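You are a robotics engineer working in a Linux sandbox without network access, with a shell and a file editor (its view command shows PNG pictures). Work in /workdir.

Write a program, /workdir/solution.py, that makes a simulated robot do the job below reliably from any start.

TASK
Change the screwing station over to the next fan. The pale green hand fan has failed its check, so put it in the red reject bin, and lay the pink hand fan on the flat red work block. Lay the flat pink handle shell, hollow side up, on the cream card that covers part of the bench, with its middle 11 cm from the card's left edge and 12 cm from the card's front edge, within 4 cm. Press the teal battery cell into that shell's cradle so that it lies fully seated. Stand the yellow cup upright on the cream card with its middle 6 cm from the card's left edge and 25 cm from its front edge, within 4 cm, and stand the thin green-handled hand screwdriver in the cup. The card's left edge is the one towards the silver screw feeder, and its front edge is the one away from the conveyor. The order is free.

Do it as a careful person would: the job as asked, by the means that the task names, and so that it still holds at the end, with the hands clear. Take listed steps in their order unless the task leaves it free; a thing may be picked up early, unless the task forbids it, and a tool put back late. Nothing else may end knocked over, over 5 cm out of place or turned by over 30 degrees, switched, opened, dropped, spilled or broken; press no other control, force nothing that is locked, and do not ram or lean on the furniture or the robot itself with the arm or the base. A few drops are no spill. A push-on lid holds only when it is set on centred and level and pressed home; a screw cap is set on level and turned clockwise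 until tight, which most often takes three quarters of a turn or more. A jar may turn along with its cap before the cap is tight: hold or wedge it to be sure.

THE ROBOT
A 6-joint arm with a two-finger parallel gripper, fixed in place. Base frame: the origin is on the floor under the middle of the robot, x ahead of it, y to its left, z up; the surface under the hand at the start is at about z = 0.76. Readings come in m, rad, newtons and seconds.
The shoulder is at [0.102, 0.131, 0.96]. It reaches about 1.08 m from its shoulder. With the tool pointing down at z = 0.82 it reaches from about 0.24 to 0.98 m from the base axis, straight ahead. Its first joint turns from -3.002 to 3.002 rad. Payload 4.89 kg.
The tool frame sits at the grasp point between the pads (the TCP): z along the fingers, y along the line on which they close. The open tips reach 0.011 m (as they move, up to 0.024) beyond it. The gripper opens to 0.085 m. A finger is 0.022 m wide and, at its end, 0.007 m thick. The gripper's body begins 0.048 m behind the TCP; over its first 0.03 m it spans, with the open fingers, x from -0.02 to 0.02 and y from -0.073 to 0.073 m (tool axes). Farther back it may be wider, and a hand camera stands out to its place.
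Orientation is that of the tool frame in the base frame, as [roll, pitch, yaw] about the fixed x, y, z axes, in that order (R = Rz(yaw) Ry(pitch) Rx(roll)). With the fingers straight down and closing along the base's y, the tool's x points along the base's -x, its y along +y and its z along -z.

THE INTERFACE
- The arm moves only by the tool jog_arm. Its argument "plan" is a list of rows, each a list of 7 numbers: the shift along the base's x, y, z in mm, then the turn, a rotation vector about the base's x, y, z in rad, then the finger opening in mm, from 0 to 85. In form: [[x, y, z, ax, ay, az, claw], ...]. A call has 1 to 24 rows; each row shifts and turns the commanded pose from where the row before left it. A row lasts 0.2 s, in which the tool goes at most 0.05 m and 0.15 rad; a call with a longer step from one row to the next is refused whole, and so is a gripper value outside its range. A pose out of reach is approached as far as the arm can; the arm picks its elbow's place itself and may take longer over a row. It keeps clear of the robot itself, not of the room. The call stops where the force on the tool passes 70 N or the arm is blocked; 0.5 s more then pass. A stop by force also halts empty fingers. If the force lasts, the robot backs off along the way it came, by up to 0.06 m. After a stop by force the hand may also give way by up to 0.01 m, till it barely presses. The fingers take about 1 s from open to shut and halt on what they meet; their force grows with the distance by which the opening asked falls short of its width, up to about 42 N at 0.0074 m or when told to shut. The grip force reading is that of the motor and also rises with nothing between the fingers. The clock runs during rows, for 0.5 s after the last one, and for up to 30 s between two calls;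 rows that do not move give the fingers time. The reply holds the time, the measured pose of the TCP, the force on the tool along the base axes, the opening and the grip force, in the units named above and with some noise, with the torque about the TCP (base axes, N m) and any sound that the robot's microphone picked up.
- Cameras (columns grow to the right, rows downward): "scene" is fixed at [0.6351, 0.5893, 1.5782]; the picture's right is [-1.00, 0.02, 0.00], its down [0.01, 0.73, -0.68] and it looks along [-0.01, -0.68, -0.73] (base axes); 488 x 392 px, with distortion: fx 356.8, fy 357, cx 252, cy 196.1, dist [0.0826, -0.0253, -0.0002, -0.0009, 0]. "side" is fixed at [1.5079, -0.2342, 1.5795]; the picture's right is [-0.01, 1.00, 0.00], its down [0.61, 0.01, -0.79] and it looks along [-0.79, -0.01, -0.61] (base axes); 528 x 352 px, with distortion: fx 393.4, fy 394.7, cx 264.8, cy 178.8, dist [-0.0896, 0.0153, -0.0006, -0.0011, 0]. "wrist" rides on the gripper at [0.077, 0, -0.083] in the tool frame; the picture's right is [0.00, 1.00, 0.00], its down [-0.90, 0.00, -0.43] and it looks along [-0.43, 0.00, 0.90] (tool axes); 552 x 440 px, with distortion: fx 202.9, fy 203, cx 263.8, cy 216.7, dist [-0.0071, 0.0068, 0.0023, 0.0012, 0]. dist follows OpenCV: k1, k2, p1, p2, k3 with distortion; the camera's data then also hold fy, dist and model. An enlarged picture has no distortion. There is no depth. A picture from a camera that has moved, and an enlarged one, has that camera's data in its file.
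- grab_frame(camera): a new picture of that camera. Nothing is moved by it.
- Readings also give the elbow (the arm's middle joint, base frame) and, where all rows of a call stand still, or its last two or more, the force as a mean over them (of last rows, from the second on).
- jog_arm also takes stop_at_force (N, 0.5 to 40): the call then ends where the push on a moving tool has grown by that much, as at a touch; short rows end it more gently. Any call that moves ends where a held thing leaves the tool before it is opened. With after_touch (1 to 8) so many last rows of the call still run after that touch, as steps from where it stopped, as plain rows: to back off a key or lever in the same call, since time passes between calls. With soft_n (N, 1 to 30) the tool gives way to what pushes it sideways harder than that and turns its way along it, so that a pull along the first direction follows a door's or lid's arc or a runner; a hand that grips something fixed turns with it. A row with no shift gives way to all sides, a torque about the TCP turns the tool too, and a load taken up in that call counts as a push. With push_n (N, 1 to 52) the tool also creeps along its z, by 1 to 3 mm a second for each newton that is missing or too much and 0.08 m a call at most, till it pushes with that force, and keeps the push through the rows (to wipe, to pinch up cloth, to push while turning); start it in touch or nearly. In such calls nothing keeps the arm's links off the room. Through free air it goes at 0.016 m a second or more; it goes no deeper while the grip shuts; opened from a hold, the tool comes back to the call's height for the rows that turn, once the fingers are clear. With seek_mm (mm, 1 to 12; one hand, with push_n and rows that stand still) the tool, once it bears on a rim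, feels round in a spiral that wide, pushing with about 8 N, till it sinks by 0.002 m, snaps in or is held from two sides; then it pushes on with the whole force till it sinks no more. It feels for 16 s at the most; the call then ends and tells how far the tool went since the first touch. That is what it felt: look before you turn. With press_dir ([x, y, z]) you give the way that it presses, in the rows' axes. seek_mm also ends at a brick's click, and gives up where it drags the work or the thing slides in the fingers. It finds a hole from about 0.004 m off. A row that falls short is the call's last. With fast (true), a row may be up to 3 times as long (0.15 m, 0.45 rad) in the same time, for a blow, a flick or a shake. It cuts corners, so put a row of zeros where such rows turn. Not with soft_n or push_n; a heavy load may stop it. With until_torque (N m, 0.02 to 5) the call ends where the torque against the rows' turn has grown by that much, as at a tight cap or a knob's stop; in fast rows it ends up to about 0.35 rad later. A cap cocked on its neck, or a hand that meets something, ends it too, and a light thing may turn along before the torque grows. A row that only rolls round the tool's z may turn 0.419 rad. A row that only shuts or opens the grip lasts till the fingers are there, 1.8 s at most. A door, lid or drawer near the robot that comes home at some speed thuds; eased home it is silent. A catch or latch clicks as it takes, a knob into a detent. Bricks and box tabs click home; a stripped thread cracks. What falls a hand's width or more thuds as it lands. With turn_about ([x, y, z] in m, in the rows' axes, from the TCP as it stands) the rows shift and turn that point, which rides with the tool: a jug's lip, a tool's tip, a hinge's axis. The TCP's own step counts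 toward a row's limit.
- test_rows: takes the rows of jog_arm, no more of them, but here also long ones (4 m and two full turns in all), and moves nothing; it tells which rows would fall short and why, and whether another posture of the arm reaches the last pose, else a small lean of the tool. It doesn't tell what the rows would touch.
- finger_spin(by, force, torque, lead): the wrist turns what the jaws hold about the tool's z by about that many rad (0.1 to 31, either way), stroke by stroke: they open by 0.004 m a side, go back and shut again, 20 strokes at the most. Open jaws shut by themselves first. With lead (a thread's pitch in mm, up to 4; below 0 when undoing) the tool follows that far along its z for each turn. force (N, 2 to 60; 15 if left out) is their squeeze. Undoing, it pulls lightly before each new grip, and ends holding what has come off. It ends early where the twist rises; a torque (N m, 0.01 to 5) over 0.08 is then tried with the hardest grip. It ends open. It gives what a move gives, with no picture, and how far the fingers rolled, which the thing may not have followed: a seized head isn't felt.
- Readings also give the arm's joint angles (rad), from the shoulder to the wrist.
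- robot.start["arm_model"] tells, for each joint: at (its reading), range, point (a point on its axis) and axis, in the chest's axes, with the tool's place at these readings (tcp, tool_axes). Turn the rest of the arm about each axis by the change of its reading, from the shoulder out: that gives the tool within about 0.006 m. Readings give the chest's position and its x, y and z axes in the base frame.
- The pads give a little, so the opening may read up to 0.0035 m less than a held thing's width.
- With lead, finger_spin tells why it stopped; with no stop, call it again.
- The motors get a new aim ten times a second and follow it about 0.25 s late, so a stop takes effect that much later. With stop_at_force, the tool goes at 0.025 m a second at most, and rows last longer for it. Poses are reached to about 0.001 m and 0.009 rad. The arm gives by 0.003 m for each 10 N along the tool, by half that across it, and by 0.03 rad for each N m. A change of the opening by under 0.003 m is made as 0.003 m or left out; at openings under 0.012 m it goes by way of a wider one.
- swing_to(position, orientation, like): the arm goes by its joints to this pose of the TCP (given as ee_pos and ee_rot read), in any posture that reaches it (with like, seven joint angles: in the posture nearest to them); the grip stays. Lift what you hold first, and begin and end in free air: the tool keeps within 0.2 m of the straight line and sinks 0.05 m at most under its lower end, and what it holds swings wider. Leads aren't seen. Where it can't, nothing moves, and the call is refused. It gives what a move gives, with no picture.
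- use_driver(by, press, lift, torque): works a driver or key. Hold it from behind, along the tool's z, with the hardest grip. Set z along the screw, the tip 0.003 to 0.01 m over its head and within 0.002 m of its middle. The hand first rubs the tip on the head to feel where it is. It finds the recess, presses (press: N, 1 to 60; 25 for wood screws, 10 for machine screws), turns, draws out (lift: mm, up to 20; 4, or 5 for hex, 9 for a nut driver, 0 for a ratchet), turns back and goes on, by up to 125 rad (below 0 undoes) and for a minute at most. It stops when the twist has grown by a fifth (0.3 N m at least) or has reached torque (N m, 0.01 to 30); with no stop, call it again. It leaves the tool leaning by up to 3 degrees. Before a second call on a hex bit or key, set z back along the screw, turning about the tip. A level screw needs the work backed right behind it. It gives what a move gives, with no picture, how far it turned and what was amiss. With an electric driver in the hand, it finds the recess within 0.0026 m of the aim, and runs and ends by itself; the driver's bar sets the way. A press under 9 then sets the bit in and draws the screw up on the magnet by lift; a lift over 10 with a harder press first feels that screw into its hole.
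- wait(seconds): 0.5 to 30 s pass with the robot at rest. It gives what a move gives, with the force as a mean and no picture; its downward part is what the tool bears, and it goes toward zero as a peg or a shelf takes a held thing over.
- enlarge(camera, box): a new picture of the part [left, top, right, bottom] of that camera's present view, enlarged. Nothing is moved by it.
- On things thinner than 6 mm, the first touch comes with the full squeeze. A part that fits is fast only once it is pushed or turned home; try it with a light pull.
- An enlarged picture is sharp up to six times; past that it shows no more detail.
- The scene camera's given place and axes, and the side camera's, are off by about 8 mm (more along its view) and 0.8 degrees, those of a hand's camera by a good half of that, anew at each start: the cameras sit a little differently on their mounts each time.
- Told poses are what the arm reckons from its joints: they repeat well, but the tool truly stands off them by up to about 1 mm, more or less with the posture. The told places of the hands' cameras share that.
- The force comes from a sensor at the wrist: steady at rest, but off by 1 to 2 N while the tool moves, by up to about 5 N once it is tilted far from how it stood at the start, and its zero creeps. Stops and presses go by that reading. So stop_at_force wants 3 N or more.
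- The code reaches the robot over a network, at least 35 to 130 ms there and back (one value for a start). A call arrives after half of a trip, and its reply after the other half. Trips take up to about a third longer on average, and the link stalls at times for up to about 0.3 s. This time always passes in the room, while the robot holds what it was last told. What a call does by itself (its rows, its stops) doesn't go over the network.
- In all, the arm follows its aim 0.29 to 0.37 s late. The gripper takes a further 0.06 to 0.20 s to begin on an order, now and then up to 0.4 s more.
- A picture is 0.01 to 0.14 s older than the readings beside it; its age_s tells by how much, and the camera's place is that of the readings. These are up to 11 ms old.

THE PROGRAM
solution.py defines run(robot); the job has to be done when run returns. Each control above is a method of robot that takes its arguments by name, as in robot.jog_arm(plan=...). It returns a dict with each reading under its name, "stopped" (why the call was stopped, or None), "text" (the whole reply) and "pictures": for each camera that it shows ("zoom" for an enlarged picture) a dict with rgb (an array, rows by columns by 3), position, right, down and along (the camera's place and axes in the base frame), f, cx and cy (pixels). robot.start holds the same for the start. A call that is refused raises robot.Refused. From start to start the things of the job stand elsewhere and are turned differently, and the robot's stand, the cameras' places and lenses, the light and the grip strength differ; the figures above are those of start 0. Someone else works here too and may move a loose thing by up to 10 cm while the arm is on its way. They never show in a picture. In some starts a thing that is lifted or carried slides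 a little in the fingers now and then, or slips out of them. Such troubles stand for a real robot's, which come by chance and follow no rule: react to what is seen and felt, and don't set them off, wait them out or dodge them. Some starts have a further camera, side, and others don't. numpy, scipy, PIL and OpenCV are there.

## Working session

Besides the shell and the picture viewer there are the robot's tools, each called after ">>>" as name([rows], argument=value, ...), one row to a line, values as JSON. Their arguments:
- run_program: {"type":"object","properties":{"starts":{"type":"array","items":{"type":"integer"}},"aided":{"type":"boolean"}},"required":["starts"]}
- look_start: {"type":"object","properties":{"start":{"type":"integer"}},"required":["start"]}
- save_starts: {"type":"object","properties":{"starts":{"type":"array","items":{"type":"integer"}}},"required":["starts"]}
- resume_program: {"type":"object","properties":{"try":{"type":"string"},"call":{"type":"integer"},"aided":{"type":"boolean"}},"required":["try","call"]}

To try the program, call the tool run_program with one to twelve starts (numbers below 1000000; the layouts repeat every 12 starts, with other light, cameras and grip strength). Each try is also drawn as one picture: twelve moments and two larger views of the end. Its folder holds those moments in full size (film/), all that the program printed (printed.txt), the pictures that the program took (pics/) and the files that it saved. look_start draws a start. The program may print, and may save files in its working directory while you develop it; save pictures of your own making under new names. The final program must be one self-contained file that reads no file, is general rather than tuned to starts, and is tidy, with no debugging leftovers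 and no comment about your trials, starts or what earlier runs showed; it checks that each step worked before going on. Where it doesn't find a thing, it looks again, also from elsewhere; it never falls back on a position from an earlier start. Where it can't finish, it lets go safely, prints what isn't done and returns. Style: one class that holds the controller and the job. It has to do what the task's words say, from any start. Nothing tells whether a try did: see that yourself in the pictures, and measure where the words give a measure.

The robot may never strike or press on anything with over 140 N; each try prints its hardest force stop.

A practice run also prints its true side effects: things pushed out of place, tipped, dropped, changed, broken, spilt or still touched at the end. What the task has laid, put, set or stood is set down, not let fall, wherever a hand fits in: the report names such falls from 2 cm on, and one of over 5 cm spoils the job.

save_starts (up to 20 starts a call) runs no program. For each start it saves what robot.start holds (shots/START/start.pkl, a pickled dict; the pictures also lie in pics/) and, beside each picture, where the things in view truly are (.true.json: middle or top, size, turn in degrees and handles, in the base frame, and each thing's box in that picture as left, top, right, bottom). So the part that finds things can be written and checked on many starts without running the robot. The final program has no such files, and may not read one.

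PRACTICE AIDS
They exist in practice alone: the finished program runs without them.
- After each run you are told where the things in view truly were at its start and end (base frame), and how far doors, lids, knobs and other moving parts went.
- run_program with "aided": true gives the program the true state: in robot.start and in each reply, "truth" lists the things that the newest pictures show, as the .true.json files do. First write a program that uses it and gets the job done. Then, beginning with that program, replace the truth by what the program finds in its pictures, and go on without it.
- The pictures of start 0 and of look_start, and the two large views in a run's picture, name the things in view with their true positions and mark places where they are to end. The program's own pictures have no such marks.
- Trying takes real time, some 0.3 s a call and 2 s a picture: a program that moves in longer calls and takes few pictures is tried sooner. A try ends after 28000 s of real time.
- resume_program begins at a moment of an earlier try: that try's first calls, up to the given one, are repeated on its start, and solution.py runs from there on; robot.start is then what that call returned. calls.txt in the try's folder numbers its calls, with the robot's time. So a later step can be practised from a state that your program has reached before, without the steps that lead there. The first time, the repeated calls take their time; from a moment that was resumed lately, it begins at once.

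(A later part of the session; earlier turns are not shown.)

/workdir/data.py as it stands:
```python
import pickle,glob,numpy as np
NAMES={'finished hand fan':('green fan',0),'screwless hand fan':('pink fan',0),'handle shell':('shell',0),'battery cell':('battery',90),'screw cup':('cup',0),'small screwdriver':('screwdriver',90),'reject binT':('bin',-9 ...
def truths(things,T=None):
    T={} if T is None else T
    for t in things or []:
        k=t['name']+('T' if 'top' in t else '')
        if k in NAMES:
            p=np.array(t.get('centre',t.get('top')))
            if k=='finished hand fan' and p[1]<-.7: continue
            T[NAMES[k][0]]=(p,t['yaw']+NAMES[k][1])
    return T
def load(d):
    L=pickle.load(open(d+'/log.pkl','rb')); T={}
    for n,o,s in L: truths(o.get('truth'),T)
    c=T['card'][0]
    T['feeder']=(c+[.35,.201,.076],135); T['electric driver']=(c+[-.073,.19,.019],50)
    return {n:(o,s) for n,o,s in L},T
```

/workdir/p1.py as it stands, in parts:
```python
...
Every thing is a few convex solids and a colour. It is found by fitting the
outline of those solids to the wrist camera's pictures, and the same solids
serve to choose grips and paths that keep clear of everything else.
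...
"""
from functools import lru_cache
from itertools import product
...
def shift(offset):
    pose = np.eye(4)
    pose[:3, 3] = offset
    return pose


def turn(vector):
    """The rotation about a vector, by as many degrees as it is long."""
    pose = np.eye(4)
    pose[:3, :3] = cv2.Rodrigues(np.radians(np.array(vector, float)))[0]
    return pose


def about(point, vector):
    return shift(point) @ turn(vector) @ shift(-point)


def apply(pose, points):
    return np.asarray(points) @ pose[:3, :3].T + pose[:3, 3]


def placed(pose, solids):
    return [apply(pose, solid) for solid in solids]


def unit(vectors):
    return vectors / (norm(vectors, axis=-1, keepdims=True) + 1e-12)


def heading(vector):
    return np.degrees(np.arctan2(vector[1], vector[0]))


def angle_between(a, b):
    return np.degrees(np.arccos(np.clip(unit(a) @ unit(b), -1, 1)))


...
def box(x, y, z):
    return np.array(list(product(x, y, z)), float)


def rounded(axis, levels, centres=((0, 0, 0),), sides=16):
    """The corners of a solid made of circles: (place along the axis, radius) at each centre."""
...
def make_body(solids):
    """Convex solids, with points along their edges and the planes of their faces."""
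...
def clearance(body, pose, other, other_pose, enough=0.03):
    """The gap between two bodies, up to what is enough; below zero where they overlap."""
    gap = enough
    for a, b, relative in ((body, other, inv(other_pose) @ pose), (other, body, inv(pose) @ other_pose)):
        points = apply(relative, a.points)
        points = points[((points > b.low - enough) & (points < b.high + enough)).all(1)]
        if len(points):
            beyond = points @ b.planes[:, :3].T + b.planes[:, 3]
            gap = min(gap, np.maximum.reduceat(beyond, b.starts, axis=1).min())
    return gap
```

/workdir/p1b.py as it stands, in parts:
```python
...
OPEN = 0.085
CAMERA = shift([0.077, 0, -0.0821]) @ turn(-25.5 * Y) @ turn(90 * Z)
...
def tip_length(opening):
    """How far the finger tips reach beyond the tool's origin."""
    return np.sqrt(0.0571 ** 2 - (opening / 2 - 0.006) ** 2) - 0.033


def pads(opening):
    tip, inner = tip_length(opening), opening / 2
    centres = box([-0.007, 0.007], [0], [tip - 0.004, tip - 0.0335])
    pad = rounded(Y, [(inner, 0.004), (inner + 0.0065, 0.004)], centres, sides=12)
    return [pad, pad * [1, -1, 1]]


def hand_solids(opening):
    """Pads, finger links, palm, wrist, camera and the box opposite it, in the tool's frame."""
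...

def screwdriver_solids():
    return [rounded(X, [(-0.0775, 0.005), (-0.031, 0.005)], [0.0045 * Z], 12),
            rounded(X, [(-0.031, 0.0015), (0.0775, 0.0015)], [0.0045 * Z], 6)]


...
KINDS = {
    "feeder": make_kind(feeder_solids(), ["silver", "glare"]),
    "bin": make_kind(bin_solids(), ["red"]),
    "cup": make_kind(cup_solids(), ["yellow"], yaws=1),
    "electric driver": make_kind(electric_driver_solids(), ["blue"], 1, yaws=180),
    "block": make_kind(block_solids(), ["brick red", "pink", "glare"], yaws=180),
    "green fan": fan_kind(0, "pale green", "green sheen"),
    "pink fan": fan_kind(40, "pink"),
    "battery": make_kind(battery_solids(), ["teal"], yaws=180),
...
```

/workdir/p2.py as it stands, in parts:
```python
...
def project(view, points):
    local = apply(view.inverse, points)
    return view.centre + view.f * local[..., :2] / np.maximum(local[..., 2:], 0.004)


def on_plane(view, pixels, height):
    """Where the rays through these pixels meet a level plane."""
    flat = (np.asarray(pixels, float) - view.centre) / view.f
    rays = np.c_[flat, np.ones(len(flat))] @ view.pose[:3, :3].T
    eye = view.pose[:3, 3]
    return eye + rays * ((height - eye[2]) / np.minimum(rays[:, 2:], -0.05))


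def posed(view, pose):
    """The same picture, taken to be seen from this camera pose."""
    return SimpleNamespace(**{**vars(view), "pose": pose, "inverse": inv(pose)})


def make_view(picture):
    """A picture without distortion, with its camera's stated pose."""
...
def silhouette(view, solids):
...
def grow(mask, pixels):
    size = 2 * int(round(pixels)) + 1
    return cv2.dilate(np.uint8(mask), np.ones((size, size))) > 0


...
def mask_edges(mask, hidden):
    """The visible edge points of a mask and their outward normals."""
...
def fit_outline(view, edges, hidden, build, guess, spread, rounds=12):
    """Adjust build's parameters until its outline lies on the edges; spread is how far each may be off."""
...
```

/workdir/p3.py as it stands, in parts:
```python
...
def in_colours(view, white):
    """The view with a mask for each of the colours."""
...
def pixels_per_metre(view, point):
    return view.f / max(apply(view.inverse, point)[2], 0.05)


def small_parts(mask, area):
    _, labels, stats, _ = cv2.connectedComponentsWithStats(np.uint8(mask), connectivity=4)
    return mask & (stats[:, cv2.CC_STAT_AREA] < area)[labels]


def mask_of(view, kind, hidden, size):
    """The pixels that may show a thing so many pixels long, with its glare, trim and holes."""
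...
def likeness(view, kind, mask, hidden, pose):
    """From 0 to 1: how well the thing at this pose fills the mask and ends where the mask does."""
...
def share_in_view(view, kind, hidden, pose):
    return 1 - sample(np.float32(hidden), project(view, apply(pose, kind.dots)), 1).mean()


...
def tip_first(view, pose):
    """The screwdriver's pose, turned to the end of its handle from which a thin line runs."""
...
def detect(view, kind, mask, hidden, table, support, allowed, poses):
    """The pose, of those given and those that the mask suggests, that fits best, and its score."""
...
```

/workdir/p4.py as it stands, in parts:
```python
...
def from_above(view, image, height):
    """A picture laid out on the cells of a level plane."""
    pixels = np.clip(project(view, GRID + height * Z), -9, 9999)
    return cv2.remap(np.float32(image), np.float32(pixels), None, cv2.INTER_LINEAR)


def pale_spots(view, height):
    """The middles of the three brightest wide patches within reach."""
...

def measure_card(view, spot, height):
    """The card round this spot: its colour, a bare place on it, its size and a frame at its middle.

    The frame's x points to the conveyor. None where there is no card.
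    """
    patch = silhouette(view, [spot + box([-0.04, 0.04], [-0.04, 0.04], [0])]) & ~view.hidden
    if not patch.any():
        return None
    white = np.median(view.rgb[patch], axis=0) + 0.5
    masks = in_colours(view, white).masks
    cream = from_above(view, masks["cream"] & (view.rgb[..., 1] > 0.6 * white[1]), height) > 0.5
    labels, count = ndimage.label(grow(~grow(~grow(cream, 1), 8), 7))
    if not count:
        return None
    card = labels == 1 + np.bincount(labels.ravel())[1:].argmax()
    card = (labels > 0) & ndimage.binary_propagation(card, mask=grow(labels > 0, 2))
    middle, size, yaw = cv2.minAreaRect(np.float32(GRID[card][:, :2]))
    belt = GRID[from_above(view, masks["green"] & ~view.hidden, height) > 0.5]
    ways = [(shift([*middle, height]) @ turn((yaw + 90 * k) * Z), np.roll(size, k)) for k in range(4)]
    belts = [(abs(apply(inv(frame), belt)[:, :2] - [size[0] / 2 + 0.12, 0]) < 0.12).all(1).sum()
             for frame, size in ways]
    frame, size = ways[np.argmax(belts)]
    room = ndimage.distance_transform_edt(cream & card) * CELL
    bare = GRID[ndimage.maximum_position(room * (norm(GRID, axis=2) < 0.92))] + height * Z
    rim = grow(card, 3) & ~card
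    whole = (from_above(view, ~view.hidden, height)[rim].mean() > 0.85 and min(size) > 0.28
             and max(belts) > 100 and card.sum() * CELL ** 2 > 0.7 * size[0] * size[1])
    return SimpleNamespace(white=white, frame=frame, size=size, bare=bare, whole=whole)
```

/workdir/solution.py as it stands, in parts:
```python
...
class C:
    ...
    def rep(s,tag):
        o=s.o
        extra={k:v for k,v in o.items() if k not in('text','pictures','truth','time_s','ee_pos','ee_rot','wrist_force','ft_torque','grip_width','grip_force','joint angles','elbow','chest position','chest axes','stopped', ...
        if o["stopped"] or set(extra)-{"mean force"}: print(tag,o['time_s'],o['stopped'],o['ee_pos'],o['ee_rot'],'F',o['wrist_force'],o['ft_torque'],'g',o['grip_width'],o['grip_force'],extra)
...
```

```bash
cd /workdir && export OMP_NUM_THREADS=1 OPENBLAS_NUM_THREADS=1; cat > p5.py <<'E'


# ---------------------------------------------------------------- the arm

SHOULDER = np.array([0.06, 0, 0.96])
STRETCH = 0.803
WRIST = make_body([box([-0.05, 0.16], [-0.06, 0.18], [-0.3, -0.185])])


@lru_cache(maxsize=None)
def hand_body(millimetres):
    return make_body(hand_solids(millimetres / 1000))


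def arm_posture(position, along):
    """For a tool at this place, pointing this way: the arm's stretch, and the pose without roll."""
    wrist = position - 0.242 * along - SHOULDER
    pan = np.arctan2(wrist[1], wrist[0]) - np.arcsin(0.134 / max(norm(wrist[:2]), 0.134))
    sideways = np.array([-np.sin(pan), np.cos(pan), 0])
    inward = unit(np.cross(sideways, along))
    return norm(wrist + 0.1 * inward - 0.134 * sideways), frame(position, inward, along)


def posture_of(tool):
    """The arm's stretch and the hand's roll."""
    stretch, unrolled = arm_posture(tool[:3, 3], tool[:3, 2])
    return stretch, heading(tool[:3, 0] @ unrolled[:3, :3])


def within_reach(tool, pivot=None):
    """The pose, leant outwards about a pivot as far as the arm needs."""
    pivot = tool[:3, 3] if pivot is None else pivot
    lean = about(pivot, 0.5 * unit(np.cross(pivot - SHOULDER, Z)))
    for _ in range(110):
        if posture_of(tool)[0] <= STRETCH:
            break
        tool = lean @ tool
    return tool


def straight_path(start, end, pace):
    """Poses from start to end that ease in and out and never roll the hand through its stop."""
    rolls = posture_of(start)[1], posture_of(end)[1]
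    turning = abs(rolls[1] - rolls[0]) + angle_between(start[:3, 2], end[:3, 2])
    count = 2 + int(1.4 * max(norm(end[:3, 3] - start[:3, 3]) / pace, turning / 8))
    path = []
    for share in np.linspace(0, 1, count + 1):
        share -= 0.08 * np.sin(2 * np.pi * share)
        between = start + share * (end - start)
        unrolled = arm_posture(between[:3, 3], unit(between[:3, 2]))[1]
        path.append(unrolled @ turn(np.interp(share, (0, 1), rolls) * Z))
    return path


def effort(start, end):
    """What it costs to roll from one pose to another and to lean there; endless beyond reach."""
    stretch, roll = posture_of(end)
    if not 0.2 < stretch < STRETCH or abs(roll) > 160:
        return np.inf
    sideways = end[:3, 2] @ unit(np.cross(end[:3, 3] - SHOULDER, Z))
    return (0.01 * abs(roll - posture_of(start)[1]) + 0.004 * abs(roll)
            + 0.03 * angle_between(end[:3, 2], -Z) + 8 * sideways ** 2)


def tightness(room):
    """What it costs to pass this close to something."""
    return np.inf if room < 0 else 1000 * max(0.0, 0.005 - room) + 100 * max(0.0, 0.015 - room)


# ---------------------------------------------------------------- grips and goals

# Points to hold, the ways across with the width there, how far the tips go past the point,
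# and how much less than the width the fingers are asked for.
FAN_HOLD = [(-0.014, 0, 0.02), (-0.032, 0, 0.02)], [(Y, 0.024), (Z, 0.04)], 0.004, 0.012
HOLDS = {
    "green fan": FAN_HOLD,
    "pink fan": FAN_HOLD,
    "shell": ([(x, 0, 0.007) for x in (0, -0.03, 0.03)], [(Y, 0.04)], 0.005, 0.006),
    "battery": ([(x, 0, 0.009) for x in (0, -0.006, 0.006)], [(Y, 0.018)], 0.005, 0.01),
    "screwdriver": ([(x, 0, 0.005) for x in (-0.056, -0.064, -0.048)], [(Y, 0.01)], 0.004, 0.01),
    "cup": ([(0, 0, 0.097)], [(turn(yaw * Z)[:3, 0], 0.073) for yaw in range(0, 180, 20)], 0.022, 0.0055),
}


def grips(name, pose, table):
    """The ways to take hold of a thing from above."""
    points, ways, depth, squeeze = HOLDS[name]
    for (rank, point), (across, width), side, pitch in product(
            enumerate(points), ways, (1, -1), range(-30, 31, 10)):
        across = side * pose[:3, :3] @ across
        if abs(across[2]) < 0.5:
            x = unit(np.cross(Z, across))
            tool = (frame(apply(pose, point), x, np.cross(x, across)) @ turn(pitch * Y)
                    @ shift((depth - tip_length(width)) * Z))
            tool[2, 3] += max(0, table + 0.0012 - apply(tool, np.vstack(pads(width)))[:, 2].min())
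            yield SimpleNamespace(name=name, tool=tool, held=inv(tool) @ pose, origin=pose, width=width,
                                  shut=width - squeeze, wide=min(width + 0.014, OPEN),
                                  cost=1.5 * rank + (pitch / 14) ** 2)


def lowered(name, rotation, pivot, place):
    """The thing, turned like this, with its pivot over a place and its lowest corner at that height."""
    offset = place - apply(rotation, pivot)
    offset[2] = place[2] - apply(rotation, KINDS[name].body.corners)[:, 2].min()
    return shift(offset) @ rotation


def lie_of(pose):
    """The way that a thing lies, without its place and its heading."""
    return turn(-heading(pose[:3, 0]) * Z) @ shift(-pose[:3, 3]) @ pose


def bin_goals(lie):
    """Poses in the bin. Dipping the head keeps the hand above the rim; rolling brings it nearer."""
    for yaw, along, dip, roll in product((0, 180), (0, -0.012, 0.012), (4, 9, 14, 20, 28),
                                         (0, -10, 10, -20, 20)):
        rotation = turn(roll * X) @ turn(yaw * Z) @ turn(dip * Y) @ lie
        place = np.array([0.003 + along, 0.0015 * roll, 0.004])
        yield (40 * abs(along) + (dip / 7) ** 2 + 0.3 * abs(roll),
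               lowered("green fan", rotation, KINDS["green fan"].middle, place))


FAN_PIVOT = np.array([0.018, -0.008, 0.02])
CRADLE = np.array([-0.015, 0, 0.002])


def block_goals(lie):
    return [(0, lowered("pink fan", turn(yaw * Z) @ lie, FAN_PIVOT, 0.03 * Z)) for yaw in range(0, 360, 30)]


def card_goals(lie):
    """Poses at a mark on the card, or a little beside it."""
    return [(200 * norm(offset), shift(offset) @ turn(yaw * Z) @ lie) for yaw, offset in
            product(range(0, 360, 30), 0.015 * np.array([0 * X, X, -X, Y, -Y]))]


def cradle_goals(lie):
    return [(0, shift(CRADLE) @ turn(yaw * Z) @ lie) for yaw in (0, 180)]


def cup_goals(lie):
    """The screwdriver with its tip on the cup's floor and its shaft close to the rim."""
    return [(0, turn(yaw * Z) @ lowered("screwdriver", turn(67 * Y) @ lie, (0.0775, 0, 0.0045),
                                        np.array([0.012, 0, 0.004]))) for yaw in range(0, 360, 20)]


# The order of the job: each thing, what it goes into or onto, and its poses there.
STEPS = {
    "green fan": ("bin", bin_goals),
    "pink fan": ("block", block_goals),
    "shell": ("card", card_goals),
    "battery": ("shell", cradle_goals),
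    "cup": ("card", card_goals),
    "screwdriver": ("cup", cup_goals),
}
FROM_LEFT_AND_FRONT = {"shell": (0.11, 0.12), "cup": (0.06, 0.25)}
E
cat > p6.py <<'E'


# ---------------------------------------------------------------- the controller and the job

class Changeover:
    """Drives the robot through the job. A step that goes wrong raises RuntimeError and is tried anew."""

    def __init__(self, robot):
        self.robot = robot
        self.reading = robot.start
        self.opening = OPEN
        self.camera = CAMERA
        self.lens = make_view(robot.start["pictures"]["wrist"])
        self.table = 0.76
        self.card = None
        self.poses, self.scores, self.last_seen = {}, {}, {}
        self.grip = None
        self.pressed = False

    # ------------------------------------------------------------ moving

    @property
    def tool(self):
        pose = shift(self.reading["ee_pos"])
        pose[:3, :3] = Rotation.from_euler("xyz", self.reading["ee_rot"]).as_matrix()
        return pose

    def jog(self, rows, **options):
        """Run rows of shifts and turns; tell whether something stopped them."""
        for first in range(0, len(rows), 24):
            plan = [[*map(float, row), float(1000 * self.opening)] for row in rows[first:first + 24]]
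            self.reading = self.robot.jog_arm(plan=plan, **options)
            if self.grip and self.reading["grip_width"] < (2 * self.grip.shut + self.grip.width) / 3:
                name, self.grip = self.grip.name, None
                self.last_seen[name] = self.tool[:3, 3]
                raise RuntimeError(f"the {name} slipped out of the fingers")
            if self.reading["stopped"]:
                return True
        return False

    def follow(self, path, **options):
        rows = []
        for before, after in zip([self.tool, *path], path):
            step = 1000 * (after[:3, 3] - before[:3, 3])
            spin = Rotation.from_matrix(after[:3, :3] @ before[:3, :3].T).as_rotvec()
            parts = 1 + int(max(norm(step) / 49, norm(spin) / 0.147))
            rows += [np.r_[step, spin] / parts] * parts
        stopped = self.jog(rows, **options)
        if stopped and not options:
            raise RuntimeError(f"the arm was {self.reading['stopped']}")
        return stopped

    def set_fingers(self, opening):
        self.opening = opening
        self.jog([np.zeros(6)])

    def lower(self, tool, beyond=0.0):
        """Go down to a pose, slowly at the end, and stop at a touch; tell whether there was one."""
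        height = self.tool[2, 3] - tool[2, 3]
        slow = min(0.006, height)
        heights = [*np.linspace(height, slow, 6)[1:],
                   *np.linspace(slow, -beyond, 3 + min(int(1000 * beyond), 16))[1:]]
        return self.follow([within_reach(shift(h * Z) @ tool) for h in heights], stop_at_force=4.5)

    def room(self, tool, opening, grip=None, ignore=()):
        """The least gap between the things that stand about and the hand with its load."""
        bodies = [(hand_body(round(1000 * opening)), tool),
                  (WRIST, arm_posture(tool[:3, 3], tool[:3, 2])[1])]
        if grip:
            bodies.append((KINDS[grip.name].body, shift(0.01 * Z) @ tool @ grip.held))
        return min((clearance(body, pose, KINDS[name].body, self.poses[name])
                    for body, pose in bodies for name in self.poses if name not in ignore), default=1)

    def clear_above(self, tool, least=0.0):
        """The pose, raised until the hand and its load are in free air."""
        if self.grip:
            lowest = apply(tool @ self.grip.held, KINDS[self.grip.name].body.corners)[:, 2].min()
            least = max(least, self.table + 0.035 - lowest)
        for height in np.arange(least, least + 0.25, 0.01):
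            raised = within_reach(shift(height * Z) @ tool)
            if self.room(raised, self.grip.width if self.grip else OPEN, self.grip) > 0.028:
                break
        return raised

    def rise(self, least=0.04):
        """Go straight up into free air."""
        start = self.tool
        height = self.clear_above(start, least)[2, 3] - start[2, 3]
        shares = np.linspace(0, 1, 4 + int(height / 0.018))[1:] ** 1.5
        self.follow([within_reach(shift(share * height * Z) @ start) for share in shares])

    def travel(self, end):
        """Go to a pose over all that is in the way: low with a load, high without."""
        start = self.tool
        path = straight_path(start, end, 0.03 if self.grip else 0.045)
        heights = np.array([self.clear_above(pose)[2, 3] for pose in path])
        if not self.grip and norm((end - start)[:2, 3]) > 0.12:
            heights = np.maximum(heights, self.table + 0.2)
        apart = abs(np.subtract.outer(range(len(path)), range(len(path))))
        heights = (heights - 0.025 * np.maximum(apart - 1, 0)).max(1)
        self.follow([*(within_reach(shift((height - pose[2, 3]) * Z) @ pose)
                       for pose, height in zip(path, heights)), end])

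    def go_over(self, point, height):
        """Hold the hand over a point of the bench, to look at it."""
        point = np.r_[point[:2], self.table]
        if not self.grip:
            self.opening = OPEN
        self.travel(within_reach(arm_posture(point + height * Z, -Z)[1], point))

    # ------------------------------------------------------------ looking

    def picture(self, points=None):
        """A wrist picture, enlarged round some points if these are given, with the hand masked."""
        if points is None:
            picture = self.robot.grab_frame(camera="wrist")["pictures"]["wrist"]
        else:
            pixels = project(posed(self.lens, self.tool @ self.camera), points)
            size = np.array(self.lens.hidden.shape[::-1])
            low = np.clip(pixels.min(0) - 12, 0, size - 92)
            high = np.clip(pixels.max(0) + 12, low + 92, size)
            reply = self.robot.enlarge(camera="wrist", box=[int(edge) for edge in (*low, *high)])
            picture = reply["pictures"]["zoom"]
        view = make_view(picture)
        view.tool = view.pose @ inv(CAMERA)
        view = posed(view, view.tool @ self.camera)
        hand = placed(view.tool, hand_solids(min(self.reading["grip_width"], OPEN))[:-1])
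        view.hidden = view.hidden | grow(silhouette(view, hand), 1 + view.f / 200)
        return in_colours(view, self.card.white) if self.card else view

    def hidden_from(self, view, name):
        """The pixels in which the hand, its load or another thing may stand before this thing."""
        kind = KINDS[name]
        base = self.poses[name][2, 3] if name in self.poses else self.table
        level = base + min(kind.middle[2] + 0.004, 0.02)
        solids = placed(view.tool @ self.grip.held, KINDS[self.grip.name].shown) if self.grip else []
        for other, pose in self.poses.items():
            if other not in (name, "block"):
                alike = KINDS[other].colours[0] == kind.colours[0]
                solids += [solid if alike else np.maximum(solid, [-9, -9, level])
                           for solid in placed(pose, KINDS[other].shown) if alike or solid[:, 2].max() > level]
        return view.hidden | grow(silhouette(view, solids), 2)

    def support(self, name, places):
        """The height of what the thing would rest on at each of these places."""
        if name == "block" or "block" not in self.poses:
            return self.table
        top = KINDS["block"].body.high
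        return self.table + top[2] * (abs(apply(inv(self.poses["block"]), places)) < top)[:, :2].all(1)

    def on_bench(self, name, point):
        depth = apply(inv(self.card.frame), point)[0] / self.card.size[0]
        return (-0.5 if name == "feeder" else -2) < depth < 0.5 and norm(point[:2]) < 1.3

    def update(self, view, name, wanted):
        """Bring what is known of a thing up to date from a picture; tell whether it shows the thing."""
        kind, known = KINDS[name], self.poses.get(name)
        hidden = self.hidden_from(view, name)
        mask = mask_of(view, kind, hidden, kind.length * view.f / (view.pose[2, 3] - self.table))
        share = 0 if known is None else share_in_view(view, kind, hidden, known)
        match = likeness(view, kind, mask, hidden, known) if share > 0.3 else 0
        pose, score = detect(view, kind, mask, hidden, self.table, lambda places: self.support(name, places),
                             lambda point: self.on_bench(name, point), [known] if match else [])
        gone = share > 0.6 and match < 0.25 or share > 0.4 and match < score - 0.15
        if score > (0.68 if wanted else 0.62) and share_in_view(view, kind, hidden, pose) > 0.6 and (
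                known is None or gone or score > self.scores[name] - 0.2 * wanted):
            self.poses[name] = tip_first(view, pose) if name == "screwdriver" else pose
            self.scores[name], self.last_seen[name] = score, apply(pose, kind.middle)
            return True
        if gone:
            del self.poses[name]
        return not gone and match > 0.68

    def look(self, wanted=None):
        """Look round, or closely at one thing; tell whether that thing was seen."""
        points = None
        if wanted in self.poses:
            body = KINDS[wanted].body
            points = apply(self.poses[wanted], box(*np.c_[body.low - 0.015, body.high + 0.015]))
        view = self.picture(points)
        seen = [name for name in KINDS if not (self.grip and name == self.grip.name)
                and self.update(view, name, name == wanted)]
        return wanted in seen

    def inspect(self, name):
        """Go over the place where a thing is thought to be; tell whether it is there."""
        kind = KINDS[name]
        for _ in range(3):
            if name not in self.poses:
                break
            middle = apply(self.poses[name], kind.middle)
            self.go_over(middle, 0.14 + 1.3 * kind.body.high[2])
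            if not self.look(name):
                self.poses.pop(name, None)
                self.look()
            elif norm(apply(self.poses[name], kind.middle) - middle) < 0.03:
                return True
        return False

    def locate(self, name):
        """Find a thing: where it was, then round there, then from places all along the bench."""
        if self.inspect(name):
            return
        near = self.last_seen.get(name, self.tool[:3, 3])
        places = apply(self.card.frame, box([-0.4, -0.1], np.arange(-0.9, 1.3, 0.3), [0]))
        places = [place for place in places if 0.3 < norm((place - SHOULDER)[:2]) < 1.05]
        for place in [near, *sorted(places, key=lambda place: norm((place - near)[:2]))]:
            self.poses.pop(name, None)
            self.go_over(place, 0.28)
            self.look()
            if self.inspect(name):
                return
        raise RuntimeError(f"the {name} is nowhere to be seen")

    # ------------------------------------------------------------ getting to know the bench

    def find_card(self):
        """Look at pale patches from above until one is the whole card; return that picture."""
        views = [make_view(picture) for picture in self.robot.start["pictures"].values()]
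        spots = [spot for rank in zip(*(pale_spots(view, self.table) for view in views)) for spot in rank]
        for spot in [*spots, *(apply(turn(yaw * Z), 0.75 * X) for yaw in (-45, 0, 45))]:
            place = spot - 0.1 * unit(spot * [1, 1, 0])
            for height in (0.34, 0.34, 0.4):
                self.go_over(place, height)
                view = self.picture()
                card = measure_card(view, self.table)
                if card is None:
                    break
                if card.whole:
                    self.card = card
                    return view
                place = card.frame[:3, 3]
        raise RuntimeError("the card is nowhere to be seen")

    def calibrate_camera(self):
        """Find how the camera sits on its mount, from the dark finger pads seen against the card."""
        for roll in (0, 60, -60, 120):
            tool = arm_posture(self.card.bare + 0.06 * Z, -Z)[1] @ turn(roll * Z) @ shift(0.04 * X)
            self.travel(within_reach(tool))
            fingers = pads(self.reading["grip_width"])
            view = self.picture(apply(self.tool, box([-0.02, 0.02], [-0.058, 0.058], [-0.026, 0.011])))
            view, nothing = posed(view, np.eye(4)), np.zeros_like(view.hidden)
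            grey = cv2.GaussianBlur(view.rgb.mean(2), (0, 0), 0.7)
            dark = grey < 0.55 * np.percentile(grey, 60)
            edges = mask_edges(dark, nothing)

            def mount(values):
                return CAMERA @ shift(values[:3]) @ turn(values[3:])

            values = np.zeros(6)
            for spread in (0.03, 0.03, 0.3):
                values = fit_outline(view, edges, nothing, lambda trial: placed(inv(mount(trial)), fingers),
                                     values, [0.005] * 3 + [spread] * 3, 20)
            shape = silhouette(view, placed(inv(mount(values)), fingers))
            if dark[shape].mean() > 0.85 and dark[grow(shape, 4) & ~grow(shape, 2)].mean() < 0.6:
                self.camera = mount(values)
                return

    def touch_table(self):
        tool = arm_posture(self.card.bare + tip_length(0) * Z, -Z)[1]
        self.opening = 0.0
        self.travel(shift(0.03 * Z) @ tool)
        self.set_fingers(0.0)
        if not self.lower(tool, 0.02):
            raise RuntimeError("the bench was not felt")
        self.table = self.tool[2, 3] - tip_length(0)
        self.rise()

    def survey(self):
        view = self.find_card()
        self.calibrate_camera()
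        self.touch_table()
        view = posed(view, view.tool @ self.camera)
        self.card = measure_card(view, self.table)
        for name in KINDS:
            self.update(in_colours(view, self.card.white), name, False)
        for name in KINDS:
            if self.scores.get(name, 0) < 0.75:
                with suppress(RuntimeError):
                    self.locate(name)

    def mark(self, name):
        """The frame at the place on the card where this thing belongs."""
        left = np.sign(apply(inv(self.card.frame), self.last_seen["feeder"])[1]) if "feeder" in self.last_seen else 1
        from_left, from_front = FROM_LEFT_AND_FRONT[name]
        depth, width = self.card.size
        return self.card.frame @ shift([from_front - depth / 2, left * (width / 2 - from_left), 0])

    def home(self, name):
        """The frame of what the thing goes into or onto."""
        home = STEPS[name][0]
        if home == "card":
            return self.mark(name)
        if home not in self.poses:
            self.locate(home)
        return self.poses[home]

    # ------------------------------------------------------------ picking and putting

    def way_down(self, tool, grip, loaded, ignore):
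        """What it costs, for want of room, to come straight down to a pose."""
        room = 1
        for height in (0, 0.02, 0.05, 0.09):
            raised = within_reach(shift(height * Z) @ tool)
            room = min(room, self.room(raised, grip.wide, grip if loaded else None, ignore))
            if room < 0:
                break
        return tightness(room)

    def plan(self, choices, goals):
        """The best of these grips, and the tool's pose when it has the thing at the best of these goals."""
        pairs = [(grip, cost, goal @ inv(grip.held)) for grip in choices for cost, goal in goals]
        pairs = [(grip.cost + cost + effort(grip.tool, tool), grip, tool) for grip, cost, tool in pairs]
        best, least = None, np.inf
        for cost, grip, tool in sorted(pairs, key=lambda pair: pair[0]):
            if cost >= least:
                break
            hollow = {"shell", "cup"} & {STEPS[grip.name][0]}
            cost += self.way_down(tool, grip, True, {grip.name, *hollow})
            if cost < least:
                best, least = (grip, tool), cost
        if best is None:
            raise RuntimeError("there is no clear way to bring it there")
        return best

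    def goals(self, name, origin):
        home = self.home(name)
        return [(cost, home @ goal) for cost, goal in STEPS[name][1](lie_of(origin))]

    def choose_grip(self, name):
        pose = self.poses[name]
        choices = list(grips(name, pose, self.table))
        for grip in choices:
            grip.cost += effort(self.tool, grip.tool)
            if grip.cost < np.inf:
                grip.cost += self.way_down(grip.tool, grip, False, ())
        return self.plan([grip for grip in choices if grip.cost < np.inf], self.goals(name, pose))[0]

    def pick(self, name):
        """Take hold of a thing, after a last look from just above it, and lift it."""
        grip = self.choose_grip(name)
        for _ in range(4):
            self.travel(self.clear_above(grip.tool, 0.07))
            if not self.look(name):
                self.locate(name)
            before, grip = grip, self.choose_grip(name)
            if norm((grip.origin - before.origin)[:3, 3]) < 0.008:
                break
        self.opening = grip.wide
        self.travel(self.clear_above(grip.tool, 0.03))
        self.set_fingers(grip.wide)
        if self.lower(grip.tool) and self.tool[2, 3] > grip.tool[2, 3] + 0.003:
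            raise RuntimeError("the fingers met something on their way down")
        self.set_fingers(grip.shut)
        if abs(self.reading["grip_width"] - grip.width) > 0.004:
            self.set_fingers(grip.wide)
            raise RuntimeError("the fingers did not close on it as they should")
        self.grip = grip
        del self.poses[name]
        self.rise(0.03)

    def check_load(self):
        """See how the load sits in the fingers; tell whether it has slid."""
        grip, kind = self.grip, KINDS[self.grip.name]
        around = box(*np.c_[kind.body.low - 0.015, kind.body.high + 0.015])
        view = self.picture(apply(self.tool @ grip.held, around))
        size = kind.length * pixels_per_metre(view, view.tool[:3, 3])
        mask = mask_of(view, kind, view.hidden, size)
        edges = mask_edges(mask, view.hidden)

        def slid(values):
            return shift([values[0], 0, values[1]]) @ turn(values[2] * Y) @ grip.held

        def fit(held):
            return likeness(view, kind, mask, view.hidden, view.tool @ held)

        if len(edges[0]) < 10:
            return False
        held = max((slid(fit_outline(view, edges, view.hidden,
                                     lambda values: placed(view.tool @ slid(values), kind.shown),
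                                     [0, 0, tilt], [0.008, 0.008, 12])) for tilt in (0, -20, 20)), key=fit)
        if fit(held) < max(fit(grip.held) + 0.04, 0.7):
            return False
        grip.held = held
        return True

    def viewpoint(self, name, tool):
        """A pose close to this one from which the camera sees a thing past the hand and its load."""
        parts = [*hand_solids(self.grip.width)[:-1], *placed(self.grip.held, KINDS[self.grip.name].shown)]
        hidden = grow(self.lens.hidden | silhouette(posed(self.lens, self.camera), parts), 3)
        ahead = unit(np.cross(tool[:3, 1], Z))

        def merit(offset):
            view = posed(self.lens, shift(offset) @ tool @ self.camera)
            return (share_in_view(view, KINDS[name], hidden, self.poses[name]) - norm(offset)
                    - (posture_of(shift(offset) @ tool)[0] > STRETCH))

        offsets = [a * ahead + up * Z for a in np.arange(-0.12, 0.13, 0.03) for up in (0, 0.03, 0.06)]
        return self.clear_above(shift(max(offsets, key=merit)) @ tool)

    def aim(self, goals=None):
        """The tool's pose with the load at the best of its goals."""
        self.grip.tool = self.tool
        return self.plan([self.grip], goals or self.goals(self.grip.name, self.grip.origin))[1]

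    def put(self, goals=None):
        """Carry the load to its place, lower it until it is borne there, and let go."""
        home = STEPS[self.grip.name][0]
        for _ in range(3):
            if home in KINDS and not goals:
                self.travel(self.viewpoint(home, self.clear_above(self.aim(), 0.03)))
                if not self.look(home):
                    self.locate(home)
            for _ in range(3):
                tool = self.aim(goals)
                self.travel(self.clear_above(tool, 0.025))
                if not self.check_load():
                    break
            if self.lower(tool, 0.014) and self.tool[2, 3] < tool[2, 3] + (0.04 if home == "cup" else 0.012):
                return self.let_go()
            self.rise(0.03)
            self.check_load()
        raise RuntimeError("it did not come to rest where it should")

    def let_go(self):
        grip, self.grip = self.grip, None
        self.poses[grip.name], self.scores[grip.name] = self.tool @ grip.held, 0.0
        self.last_seen[grip.name] = self.tool[:3, 3]
        self.set_fingers(grip.wide)
        self.rise()

    def recover(self):
        """After a mishap: put a load back where it came from, or else straight down, and stand clear."""
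        troubles = (RuntimeError, self.robot.Refused)
        with suppress(*troubles):
            self.rise()
            if self.grip:
                self.put([(cost, shift(self.grip.origin[:3, 3]) @ goal)
                          for cost, goal in card_goals(lie_of(self.grip.origin))])
        with suppress(*troubles):
            if self.grip:
                self.lower(shift((self.table - self.tool[2, 3]) * Z) @ self.tool)
                self.let_go()

    # ------------------------------------------------------------ the steps

    def press_battery(self):
        """Push the cell home with the shut finger tips, and feel whether it lies as low as it should."""
        pose = self.poses["battery"]
        top = np.r_[pose[:2, 3], self.table + CRADLE[2] + 0.018 + tip_length(0)]
        tool = min((frame(top, side * pose[:3, 0], -Z) for side in (1, -1)),
                   key=lambda option: effort(self.tool, option) + tightness(self.room(option, 0, None, ("battery", "shell"))))
        self.opening = 0.0
        self.travel(self.clear_above(tool, 0.02))
        self.set_fingers(0.0)
        if self.lower(tool, 0.004) and self.tool[2, 3] < top[2] + 0.008:
            self.jog([np.zeros(6)] * 10, push_n=28)
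            self.pressed = abs(self.tool[2, 3] - top[2]) < 0.0018
        self.rise()

    def screwdriver_stands(self):
        """Whether its handle shows just over the cup's rim, seen from two sides."""
        cup = self.home("screwdriver")[:3, 3]
        sideways = unit(np.cross(cup - SHOULDER, Z))
        spots = []
        for side in (-0.07, 0.07):
            self.go_over(cup + side * sideways, 0.27)
            space = rounded(Z, [(0.1, 0.07), (0.16, 0.07)], [cup])
            view = self.picture(space)
            handle = small_parts(view.masks["green"], 0.0012 * pixels_per_metre(view, cup + 0.12 * Z) ** 2)
            labels, count = ndimage.label(handle & silhouette(view, [space]) & ~view.hidden)
            if not count:
                return False
            handle = labels == 1 + np.bincount(labels.ravel())[1:].argmax()
            spots.append(on_plane(view, [ndimage.center_of_mass(handle)[::-1]], cup[2] + 0.125)[0])
        return norm(spots[0] - spots[1]) < 0.025 and norm((spots[0] - cup)[:2]) < 0.065

    def is_done(self, name):
        """Look whether a thing is where it belongs."""
        if name == "screwdriver" and norm((self.last_seen.get(name, 0) - self.home(name)[:3, 3])[:2]) < 0.1:
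            if self.screwdriver_stands():
                return True
        home = self.home(name)
        self.locate(name)
        pose = inv(self.poses.get(STEPS[name][0], home)) @ self.poses[name]
        if name == "green fan":
            return (abs(apply(pose, KINDS[name].middle)) < [0.1, 0.06, 0.08]).all()
        if name == "pink fan":
            return norm(apply(pose, FAN_PIVOT)[:2]) < 0.03
        if name == "battery":
            lies = (abs(pose[:2, 3] - CRADLE[:2]) < [0.009, 0.003]).all() and abs(pose[1, 0]) < 0.08
            if lies and not self.pressed:
                self.press_battery()
                return self.pressed and self.is_done(name)
            self.pressed = lies
            return lies
        return name != "screwdriver" and norm(pose[:2, 3]) < 0.025

    def see_to(self, name):
        """Bring a thing to its place unless it is there; return what is amiss and whether it was moved."""
        trouble, moved = None, False
        for attempts_left in range(4, -1, -1):
            try:
                if self.is_done(name):
                    return None, moved
                if attempts_left:
                    trouble = "it does not stay where it was put"
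                    self.pick(name)
                    moved = True
                    self.put()
            except (RuntimeError, self.robot.Refused) as error:
                trouble = str(error)
                self.recover()
        return trouble, moved

    def run(self):
        try:
            self.survey()
        except (RuntimeError, self.robot.Refused) as error:
            print(f"Nothing is done: {error}.")
            return self.recover()
        for _ in range(3):
            results = {name: self.see_to(name) for name in STEPS}
            if not any(moved for _, moved in results.values()):
                break
        for name, (trouble, _) in results.items():
            if trouble:
                print(f"Not done: the {name} is not in its place ({STEPS[name][0]}): {trouble}.")


def run(robot):
    Changeover(robot).run()
E
python - <<'E'
s=open('p1.py').read()
s=s.replace('from functools','from contextlib import suppress\nfrom functools')
s=s.replace('''def apply(pose''','''def frame(origin, x, z):
    return np.vstack([np.column_stack([x, np.cross(z, x), z, origin]), [0, 0, 0, 1]])


def apply(pose''')
s=s.replace('''    gap = enough
    for a, b''','''    gap = enough
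    ours, theirs = apply(pose, body.corners), apply(other_pose, other.corners)
    if max(*(ours.min(0) - theirs.max(0)), *(theirs.min(0) - ours.max(0))) > enough:
        return gap
    for a, b''')
open('p1.py','w').write(s)
s=open('p4.py').read()
s=s.replace('def measure_card(view, spot, height):','def measure_card(view, height):').replace('The card round this spot: its','The card: its').replace('''    patch = silhouette(view, [spot + box''','''    spot = next(pale_spots(view, height))
    patch = silhouette(view, [spot + box''')
s=s.replace('''    masks = in_colours(view, white).masks
    cream = from_above(view, masks["cream"] & (view.rgb[..., 1] > 0.6 * white[1]), height) > 0.5
''','''    masks = in_colours(view, white).masks
    pale = masks["cream"] & (view.rgb[..., 1] > 0.6 * white[1])
    cream = from_above(view, pale, height) > 0.5
''').replace('SimpleNamespace(white=white, frame=frame,','SimpleNamespace(white=view.rgb[pale].mean(0), frame=pose,').replace('inv(frame), belt','inv(pose), belt').replace('for frame, size in ways','for pose, size in ways').replace('frame, size = ways','pose, size = ways')
open('p4.py','w').write(s)
E
cat > pdev.py <<'E'


# ================= DEV ONLY
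import pickle, time, traceback
NAMES={'finished hand fan':'green fan','screwless hand fan':'pink fan','handle shell':'shell','battery cell':'battery','screw cup':'cup','small screwdriver':'screwdriver'}
class Proxy:
    def __init__(s,r): s.r=r; s.start=r.start; s.Refused=r.Refused; s.log=[('start',{},r.start)]; s.t=0; s.lines=[]; s.T={}
    def note(s,*a,loud=False):
        t='%3d %6.1f '%(len(s.log)-1,s.t)+' '.join(str(x) for x in a); s.lines.append(t)
        if loud: print(t[:150])
    def __getattr__(s,k):
        def f(**a):
            o=getattr(s.r,k)(**a); s.log.append((k,a,o)); s.t=o.get('time_s',s.t)
            if k=='jog_arm': s.note('   jog',len(a['plan']),{q:v for q,v in a.items() if q!='plan'} or '',o['ee_pos'],'F',o['wrist_force'],'g',round(a['plan'][-1][6],1),o['grip_width'],o['grip_force'],(o['stopped'] or '')[:110],'REACH' if any('out of reach' in q for q in o) else '')
            if o.get('heard'): s.note('HEARD',o['heard'],loud=True)
            for t in o.get('truth') or []:
                if t['name'] in NAMES and 'centre' in t and t['centre'][1]>-.7:
                    n=NAMES[t['name']]
                    if n not in s.T or norm(np.subtract(s.T[n],t['centre']))>.0015: s.note('   truth',n,t['centre'],t['yaw']); s.T[n]=t['centre']
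            return o
        return f
def ps(p): return '(%.4f %.4f %.4f y%.1f p%.0f t%.0f)'%(*p[:3,3],heading(p[:3,0]),np.degrees(np.arcsin(np.clip(-p[2,0],-1,1))),angle_between(p[:3,2],Z))
class Dev(Changeover):
    hook=None
    def picture(s,points=None):
        s.view=super().picture(points); s.view.n=len(s.robot.log)-1
        if s.hook: s.hook(s,'picture')
        return s.view
    def update(s,view,name,wanted):
        old=s.poses.get(name); r=super().update(view,name,wanted); new=s.poses.get(name)
        if new is not old or wanted: s.robot.note('  see' if not wanted else '  SEE',name,r,'LOST' if new is None else ps(new)+' %.2f'%s.scores[name]+(' kept' if new is old else '' if old is None else ' d%.1f'%(1000*norm((new-old)[:3,3]))))
        return r
    def look(s,wanted=None):
        r=super().look(wanted)
        if s.hook: s.hook(s,'look %s'%wanted)
        return r
    def check_load(s):
        h=s.grip.held; r=super().check_load(); d=s.grip.held@inv(h)
        s.robot.note('  load',s.grip.name,r,(1000*d[:3,3]).round(1),round(np.degrees(np.arctan2(d[0,2],d[0,0])),1),loud=r)
        if s.hook: s.hook(s,'load')
        return r
    def plan(s,c,g):
        t=time.process_time(); r=super().plan(c,g); s.robot.note('  plan',r[0].name,'grip',ps(r[0].tool),'%.1f'%r[0].cost,'put',ps(r[1]),'thing',ps(r[1]@r[0].held),'%.1fs'%(time.process_time()-t)); return r
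    def calibrate_camera(s):
        super().calibrate_camera(); d=inv(CAMERA)@s.camera; s.robot.note('camera',(d[:3,3]*1000).round(1),(Rotation.from_matrix(d[:3,:3]).as_rotvec()*1000).round(1))
    def touch_table(s): super().touch_table(); s.robot.note('table',s.table)
    def is_done(s,n):
        r=super().is_done(n); s.robot.note('is_done',n,r); return r
    def recover(s):
        s.robot.note('TROUBLE',traceback.format_exc().strip().split('\n')[-1],loud=True); return super().recover()
for _n in('pick','put','let_go','locate','press_battery','screwdriver_stands'):
    def _w(s,*a,_n=_n):
        s.robot.note(_n,*[x for x in a if isinstance(x,str)]); return getattr(Changeover,_n)(s,*a)
    setattr(Dev,_n,_w)
def run(robot,save=True):
    p=Proxy(robot)
    try: Dev(p).run()
    except Exception: p.note('CRASH',traceback.format_exc()); print(traceback.format_exc()[-600:])
    p.note('end cpu %.0f'%time.process_time(),loud=True)
    if save: pickle.dump(p.log,open('log.pkl','wb')); open('notes.txt','w').write('\n'.join(p.lines)+'\n')
    return p
E
cat > build.sh <<'E'
#!/bin/sh
cat p1.py p1b.py p2.py p3.py p4.py p5.py p6.py > final.py
cat final.py pdev.py > devsol.py
if [ "$1" = dev ]; then cp devsol.py solution.py; else cp final.py solution.py; fi
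E
chmod +x build.sh; ./build.sh dev; cat > t6.py <<'E'
from devsol import *
from data import truths
import json,glob,sys
for s in map(int,sys.argv[1].split(',')):
    o=pickle.load(open(f'shots/{s}/start.pkl','rb')); T={}
    for f in glob.glob(f'shots/{s}/pics/*.true.json'):
        j=json.load(open(f)); truths(j if isinstance(j,list) else j['things'],T)
    c=T['card'][0]; T['feeder']=(c+[.35,.201,.076],135); T['electric driver']=(c+[-.073,.19,.019],50); T.setdefault('block',(c+[.233,.375,0],-132))
    if 'bin' not in T: continue
    J=Changeover(SimpleNamespace(start=o)); J.card=SimpleNamespace(frame=shift(c)@turn(-45*Z)@shift([.02,-.08,0]),size=np.array([.44,.6]))
    J.poses={k:shift([*T[k][0][:2],.79 if k=='green fan' else .76])@turn(T[k][1]*Z) for k in KINDS}
    for n in STEPS if len(sys.argv)<3 else sys.argv[2:]:
        t=time.time(); g=J.choose_grip(n); tool=J.plan([g],J.goals(n,g.origin))[1]
        print(s,n,'grip',ps(g.tool),'%.1f'%g.cost,'roll %.0f'%posture_of(g.tool)[1],'put',ps(tool),'%.3f %.0f'%posture_of(tool),'thing',ps(inv(J.home(n))@tool@g.held),'room %.4f'%J.room(tool,g.wide,g,(n,)),'%.1fs'%(time.time()-t)); J.poses[n]=tool@g.held
E
python t6.py 0,2; python t6.py 1,3,4,5,6,7,8,9,10 'green fan'
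```

```text
0 green fan grip (0.8569 -0.2041 0.8298 y-135.0 p-0 t180) 1.6 roll -69 put (0.8252 0.1175 0.8198 y148.0 p4 t176) 0.657 31 thing (0.0351 0.0000 0.0192 y180.0 p4 t4) room 0.0047 0.9s
0 pink fan grip (0.6774 -0.4733 0.7998 y123.0 p-0 t180) 1.1 roll 10 put (0.8296 -0.1846 0.8388 y138.0 p-0 t180) 0.691 19 thing (-0.0080 -0.0180 0.0390 y90.0 p-0 t0) room 0.0100 0.1s
0 shell grip (0.5280 -0.2060 0.7844 y138.0 p-0 t180) 1.1 roll 3 put (0.6362 -0.4526 0.7844 y135.0 p-0 t180) 0.624 -4 thing (-0.0000 0.0000 0.0000 y-0.0 p-0 t0) room 0.0118 0.4s
0 battery grip (0.5969 -0.1896 0.7880 y133.0 p-0 t180) 4.2 roll 14 put (0.6214 -0.4378 0.7900 y135.0 p-0 t180) 0.603 -4 thing (-0.0150 -0.0000 0.0020 y180.0 p-0 t0) room -0.0032 0.1s
0 cup grip (0.6780 -0.0320 0.8503 y178.0 p-0 t180) 1.0 roll -13 put (0.7635 -0.5092 0.8503 y135.0 p-0 t180) 0.770 0 thing (-0.0000 0.0000 0.0000 y30.0 p-0 t0) room 0.0300 1.5s
0 screwdriver grip (0.6387 -0.1992 0.7861 y134.0 p10 t170) 2.1 roll 15 put (0.7844 -0.5148 0.8991 y-15.0 p-57 t123) 0.626 158 thing (0.0224 0.0000 0.0741 y180.0 p67 t67) room -0.0313 0.2s
2 green fan grip (0.9071 -0.2239 0.8295 y-135.0 p-10 t170) 3.6 roll -66 put (0.9522 0.2974 0.8338 y-37.2 p-1 t170) 0.801 -134 thing (0.0485 -0.0176 0.0299 y-178.4 p9 t13) room 0.0052 0.7s
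2 pink fan grip (0.7134 -0.5083 0.7998 y123.0 p-0 t180) 1.6 roll 10 put (0.8656 -0.2196 0.8388 y138.0 p-0 t180) 0.734 18 thing (-0.0080 -0.0180 0.0390 y90.0 p-0 t0) room 0.0100 0.2s
2 shell grip (0.4520 -0.4060 0.7844 y172.0 p-0 t180) 1.2 roll -52 put (0.6722 -0.4876 0.7844 y-165.0 p-0 t180) 0.674 -63 thing (0.0000 0.0000 0.0000 y-120.0 p-0 t0) room 0.0203 0.9s
2 battery grip (0.6319 -0.2256 0.7880 y133.0 p-0 t180) 4.6 roll 13 put (0.6809 -0.4853 0.7900 y-165.0 p-0 t180) 0.680 -63 thing (-0.0150 -0.0000 0.0020 y-0.0 p-0 t0) room -0.0032 0.1s
2 cup grip (0.7342 -0.1200 0.8504 y180.0 p10 t170) 2.2 roll -22 put (0.8006 -0.5447 0.8504 y155.0 p10 t170) 0.777 -20 thing (-0.0000 0.0000 -0.0000 y90.0 p-0 t0) room 0.0300 1.6s
2 screwdriver grip (0.6747 -0.2352 0.7861 y134.0 p10 t170) 2.5 roll 14 put (0.8204 -0.5498 0.8991 y-15.0 p-57 t123) 0.677 158 thing (0.0112 -0.0194 0.0741 y120.0 p67 t67) room -0.0313 0.2s
1 green fan grip (0.8569 -0.2041 0.8298 y-135.0 p-0 t180) 1.4 roll -69 put (0.9646 0.1422 0.8198 y-116.0 p4 t176) 0.802 -64 thing (-0.0291 -0.0000 0.0192 y-0.0 p4 t4) room 0.0047 1.0s
3 green fan grip (0.8209 -0.1681 0.8298 y-135.0 p-0 t180) 1.8 roll -67 put (0.8642 0.2625 0.8198 y-74.0 p4 t176) 0.742 -98 thing (0.0351 -0.0000 0.0192 y180.0 p4 t4) room 0.0047 1.3s
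4 green fan grip (0.8569 -0.2041 0.8298 y-135.0 p-0 t180) 1.7 roll -69 put (0.9299 0.1368 0.8198 y166.0 p4 t176) 0.761 14 thing (0.0351 -0.0000 0.0192 y180.0 p4 t4) room 0.0047 0.9s
5 green fan grip (0.8593 -0.2017 0.8295 y-135.0 p-10 t170) 2.5 roll -65 put (0.9325 0.2715 0.8198 y-31.0 p-6 t174) 0.793 -139 thing (-0.0291 0.0000 0.0192 y-0.0 p4 t4) room 0.0039 0.9s
6 green fan grip (0.8721 -0.1889 0.8295 y-135.0 p-10 t170) 3.6 roll -64 put (0.9688 0.1649 0.8210 y37.0 p-6 t174) 0.797 144 thing (-0.0291 -0.0000 0.0192 y-0.0 p4 t4) room 0.0052 0.8s
7 green fan grip (0.8219 -0.1681 0.8298 y-135.0 p-0 t180) 1.3 roll -67 put (0.9561 0.1724 0.8198 y174.0 p4 t176) 0.792 9 thing (0.0231 -0.0000 0.0192 y180.0 p4 t4) room 0.0047 0.9s
8 green fan grip (0.8219 -0.1681 0.8298 y-135.0 p-0 t180) 1.5 roll -67 put (0.8997 0.3105 0.8198 y-101.0 p4 t176) 0.783 -68 thing (-0.0291 0.0000 0.0192 y-0.0 p4 t4) room 0.0047 1.1s
9 green fan grip (0.8219 -0.1681 0.8298 y-135.0 p-0 t180) 1.4 roll -67 put (0.9292 0.1918 0.8198 y-20.0 p4 t176) 0.802 -157 thing (-0.0291 -0.0000 0.0192 y-0.0 p4 t4) room 0.0047 0.9s
10 green fan grip (0.8545 -0.2765 0.8295 y-135.0 p10 t170) 2.6 roll -76 put (1.0373 0.0787 0.8275 y-168.0 p19 t161) 0.800 -16 thing (-0.0185 -0.0000 0.0268 y-0.0 p9 t9) room 0.0050 0.7s
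```

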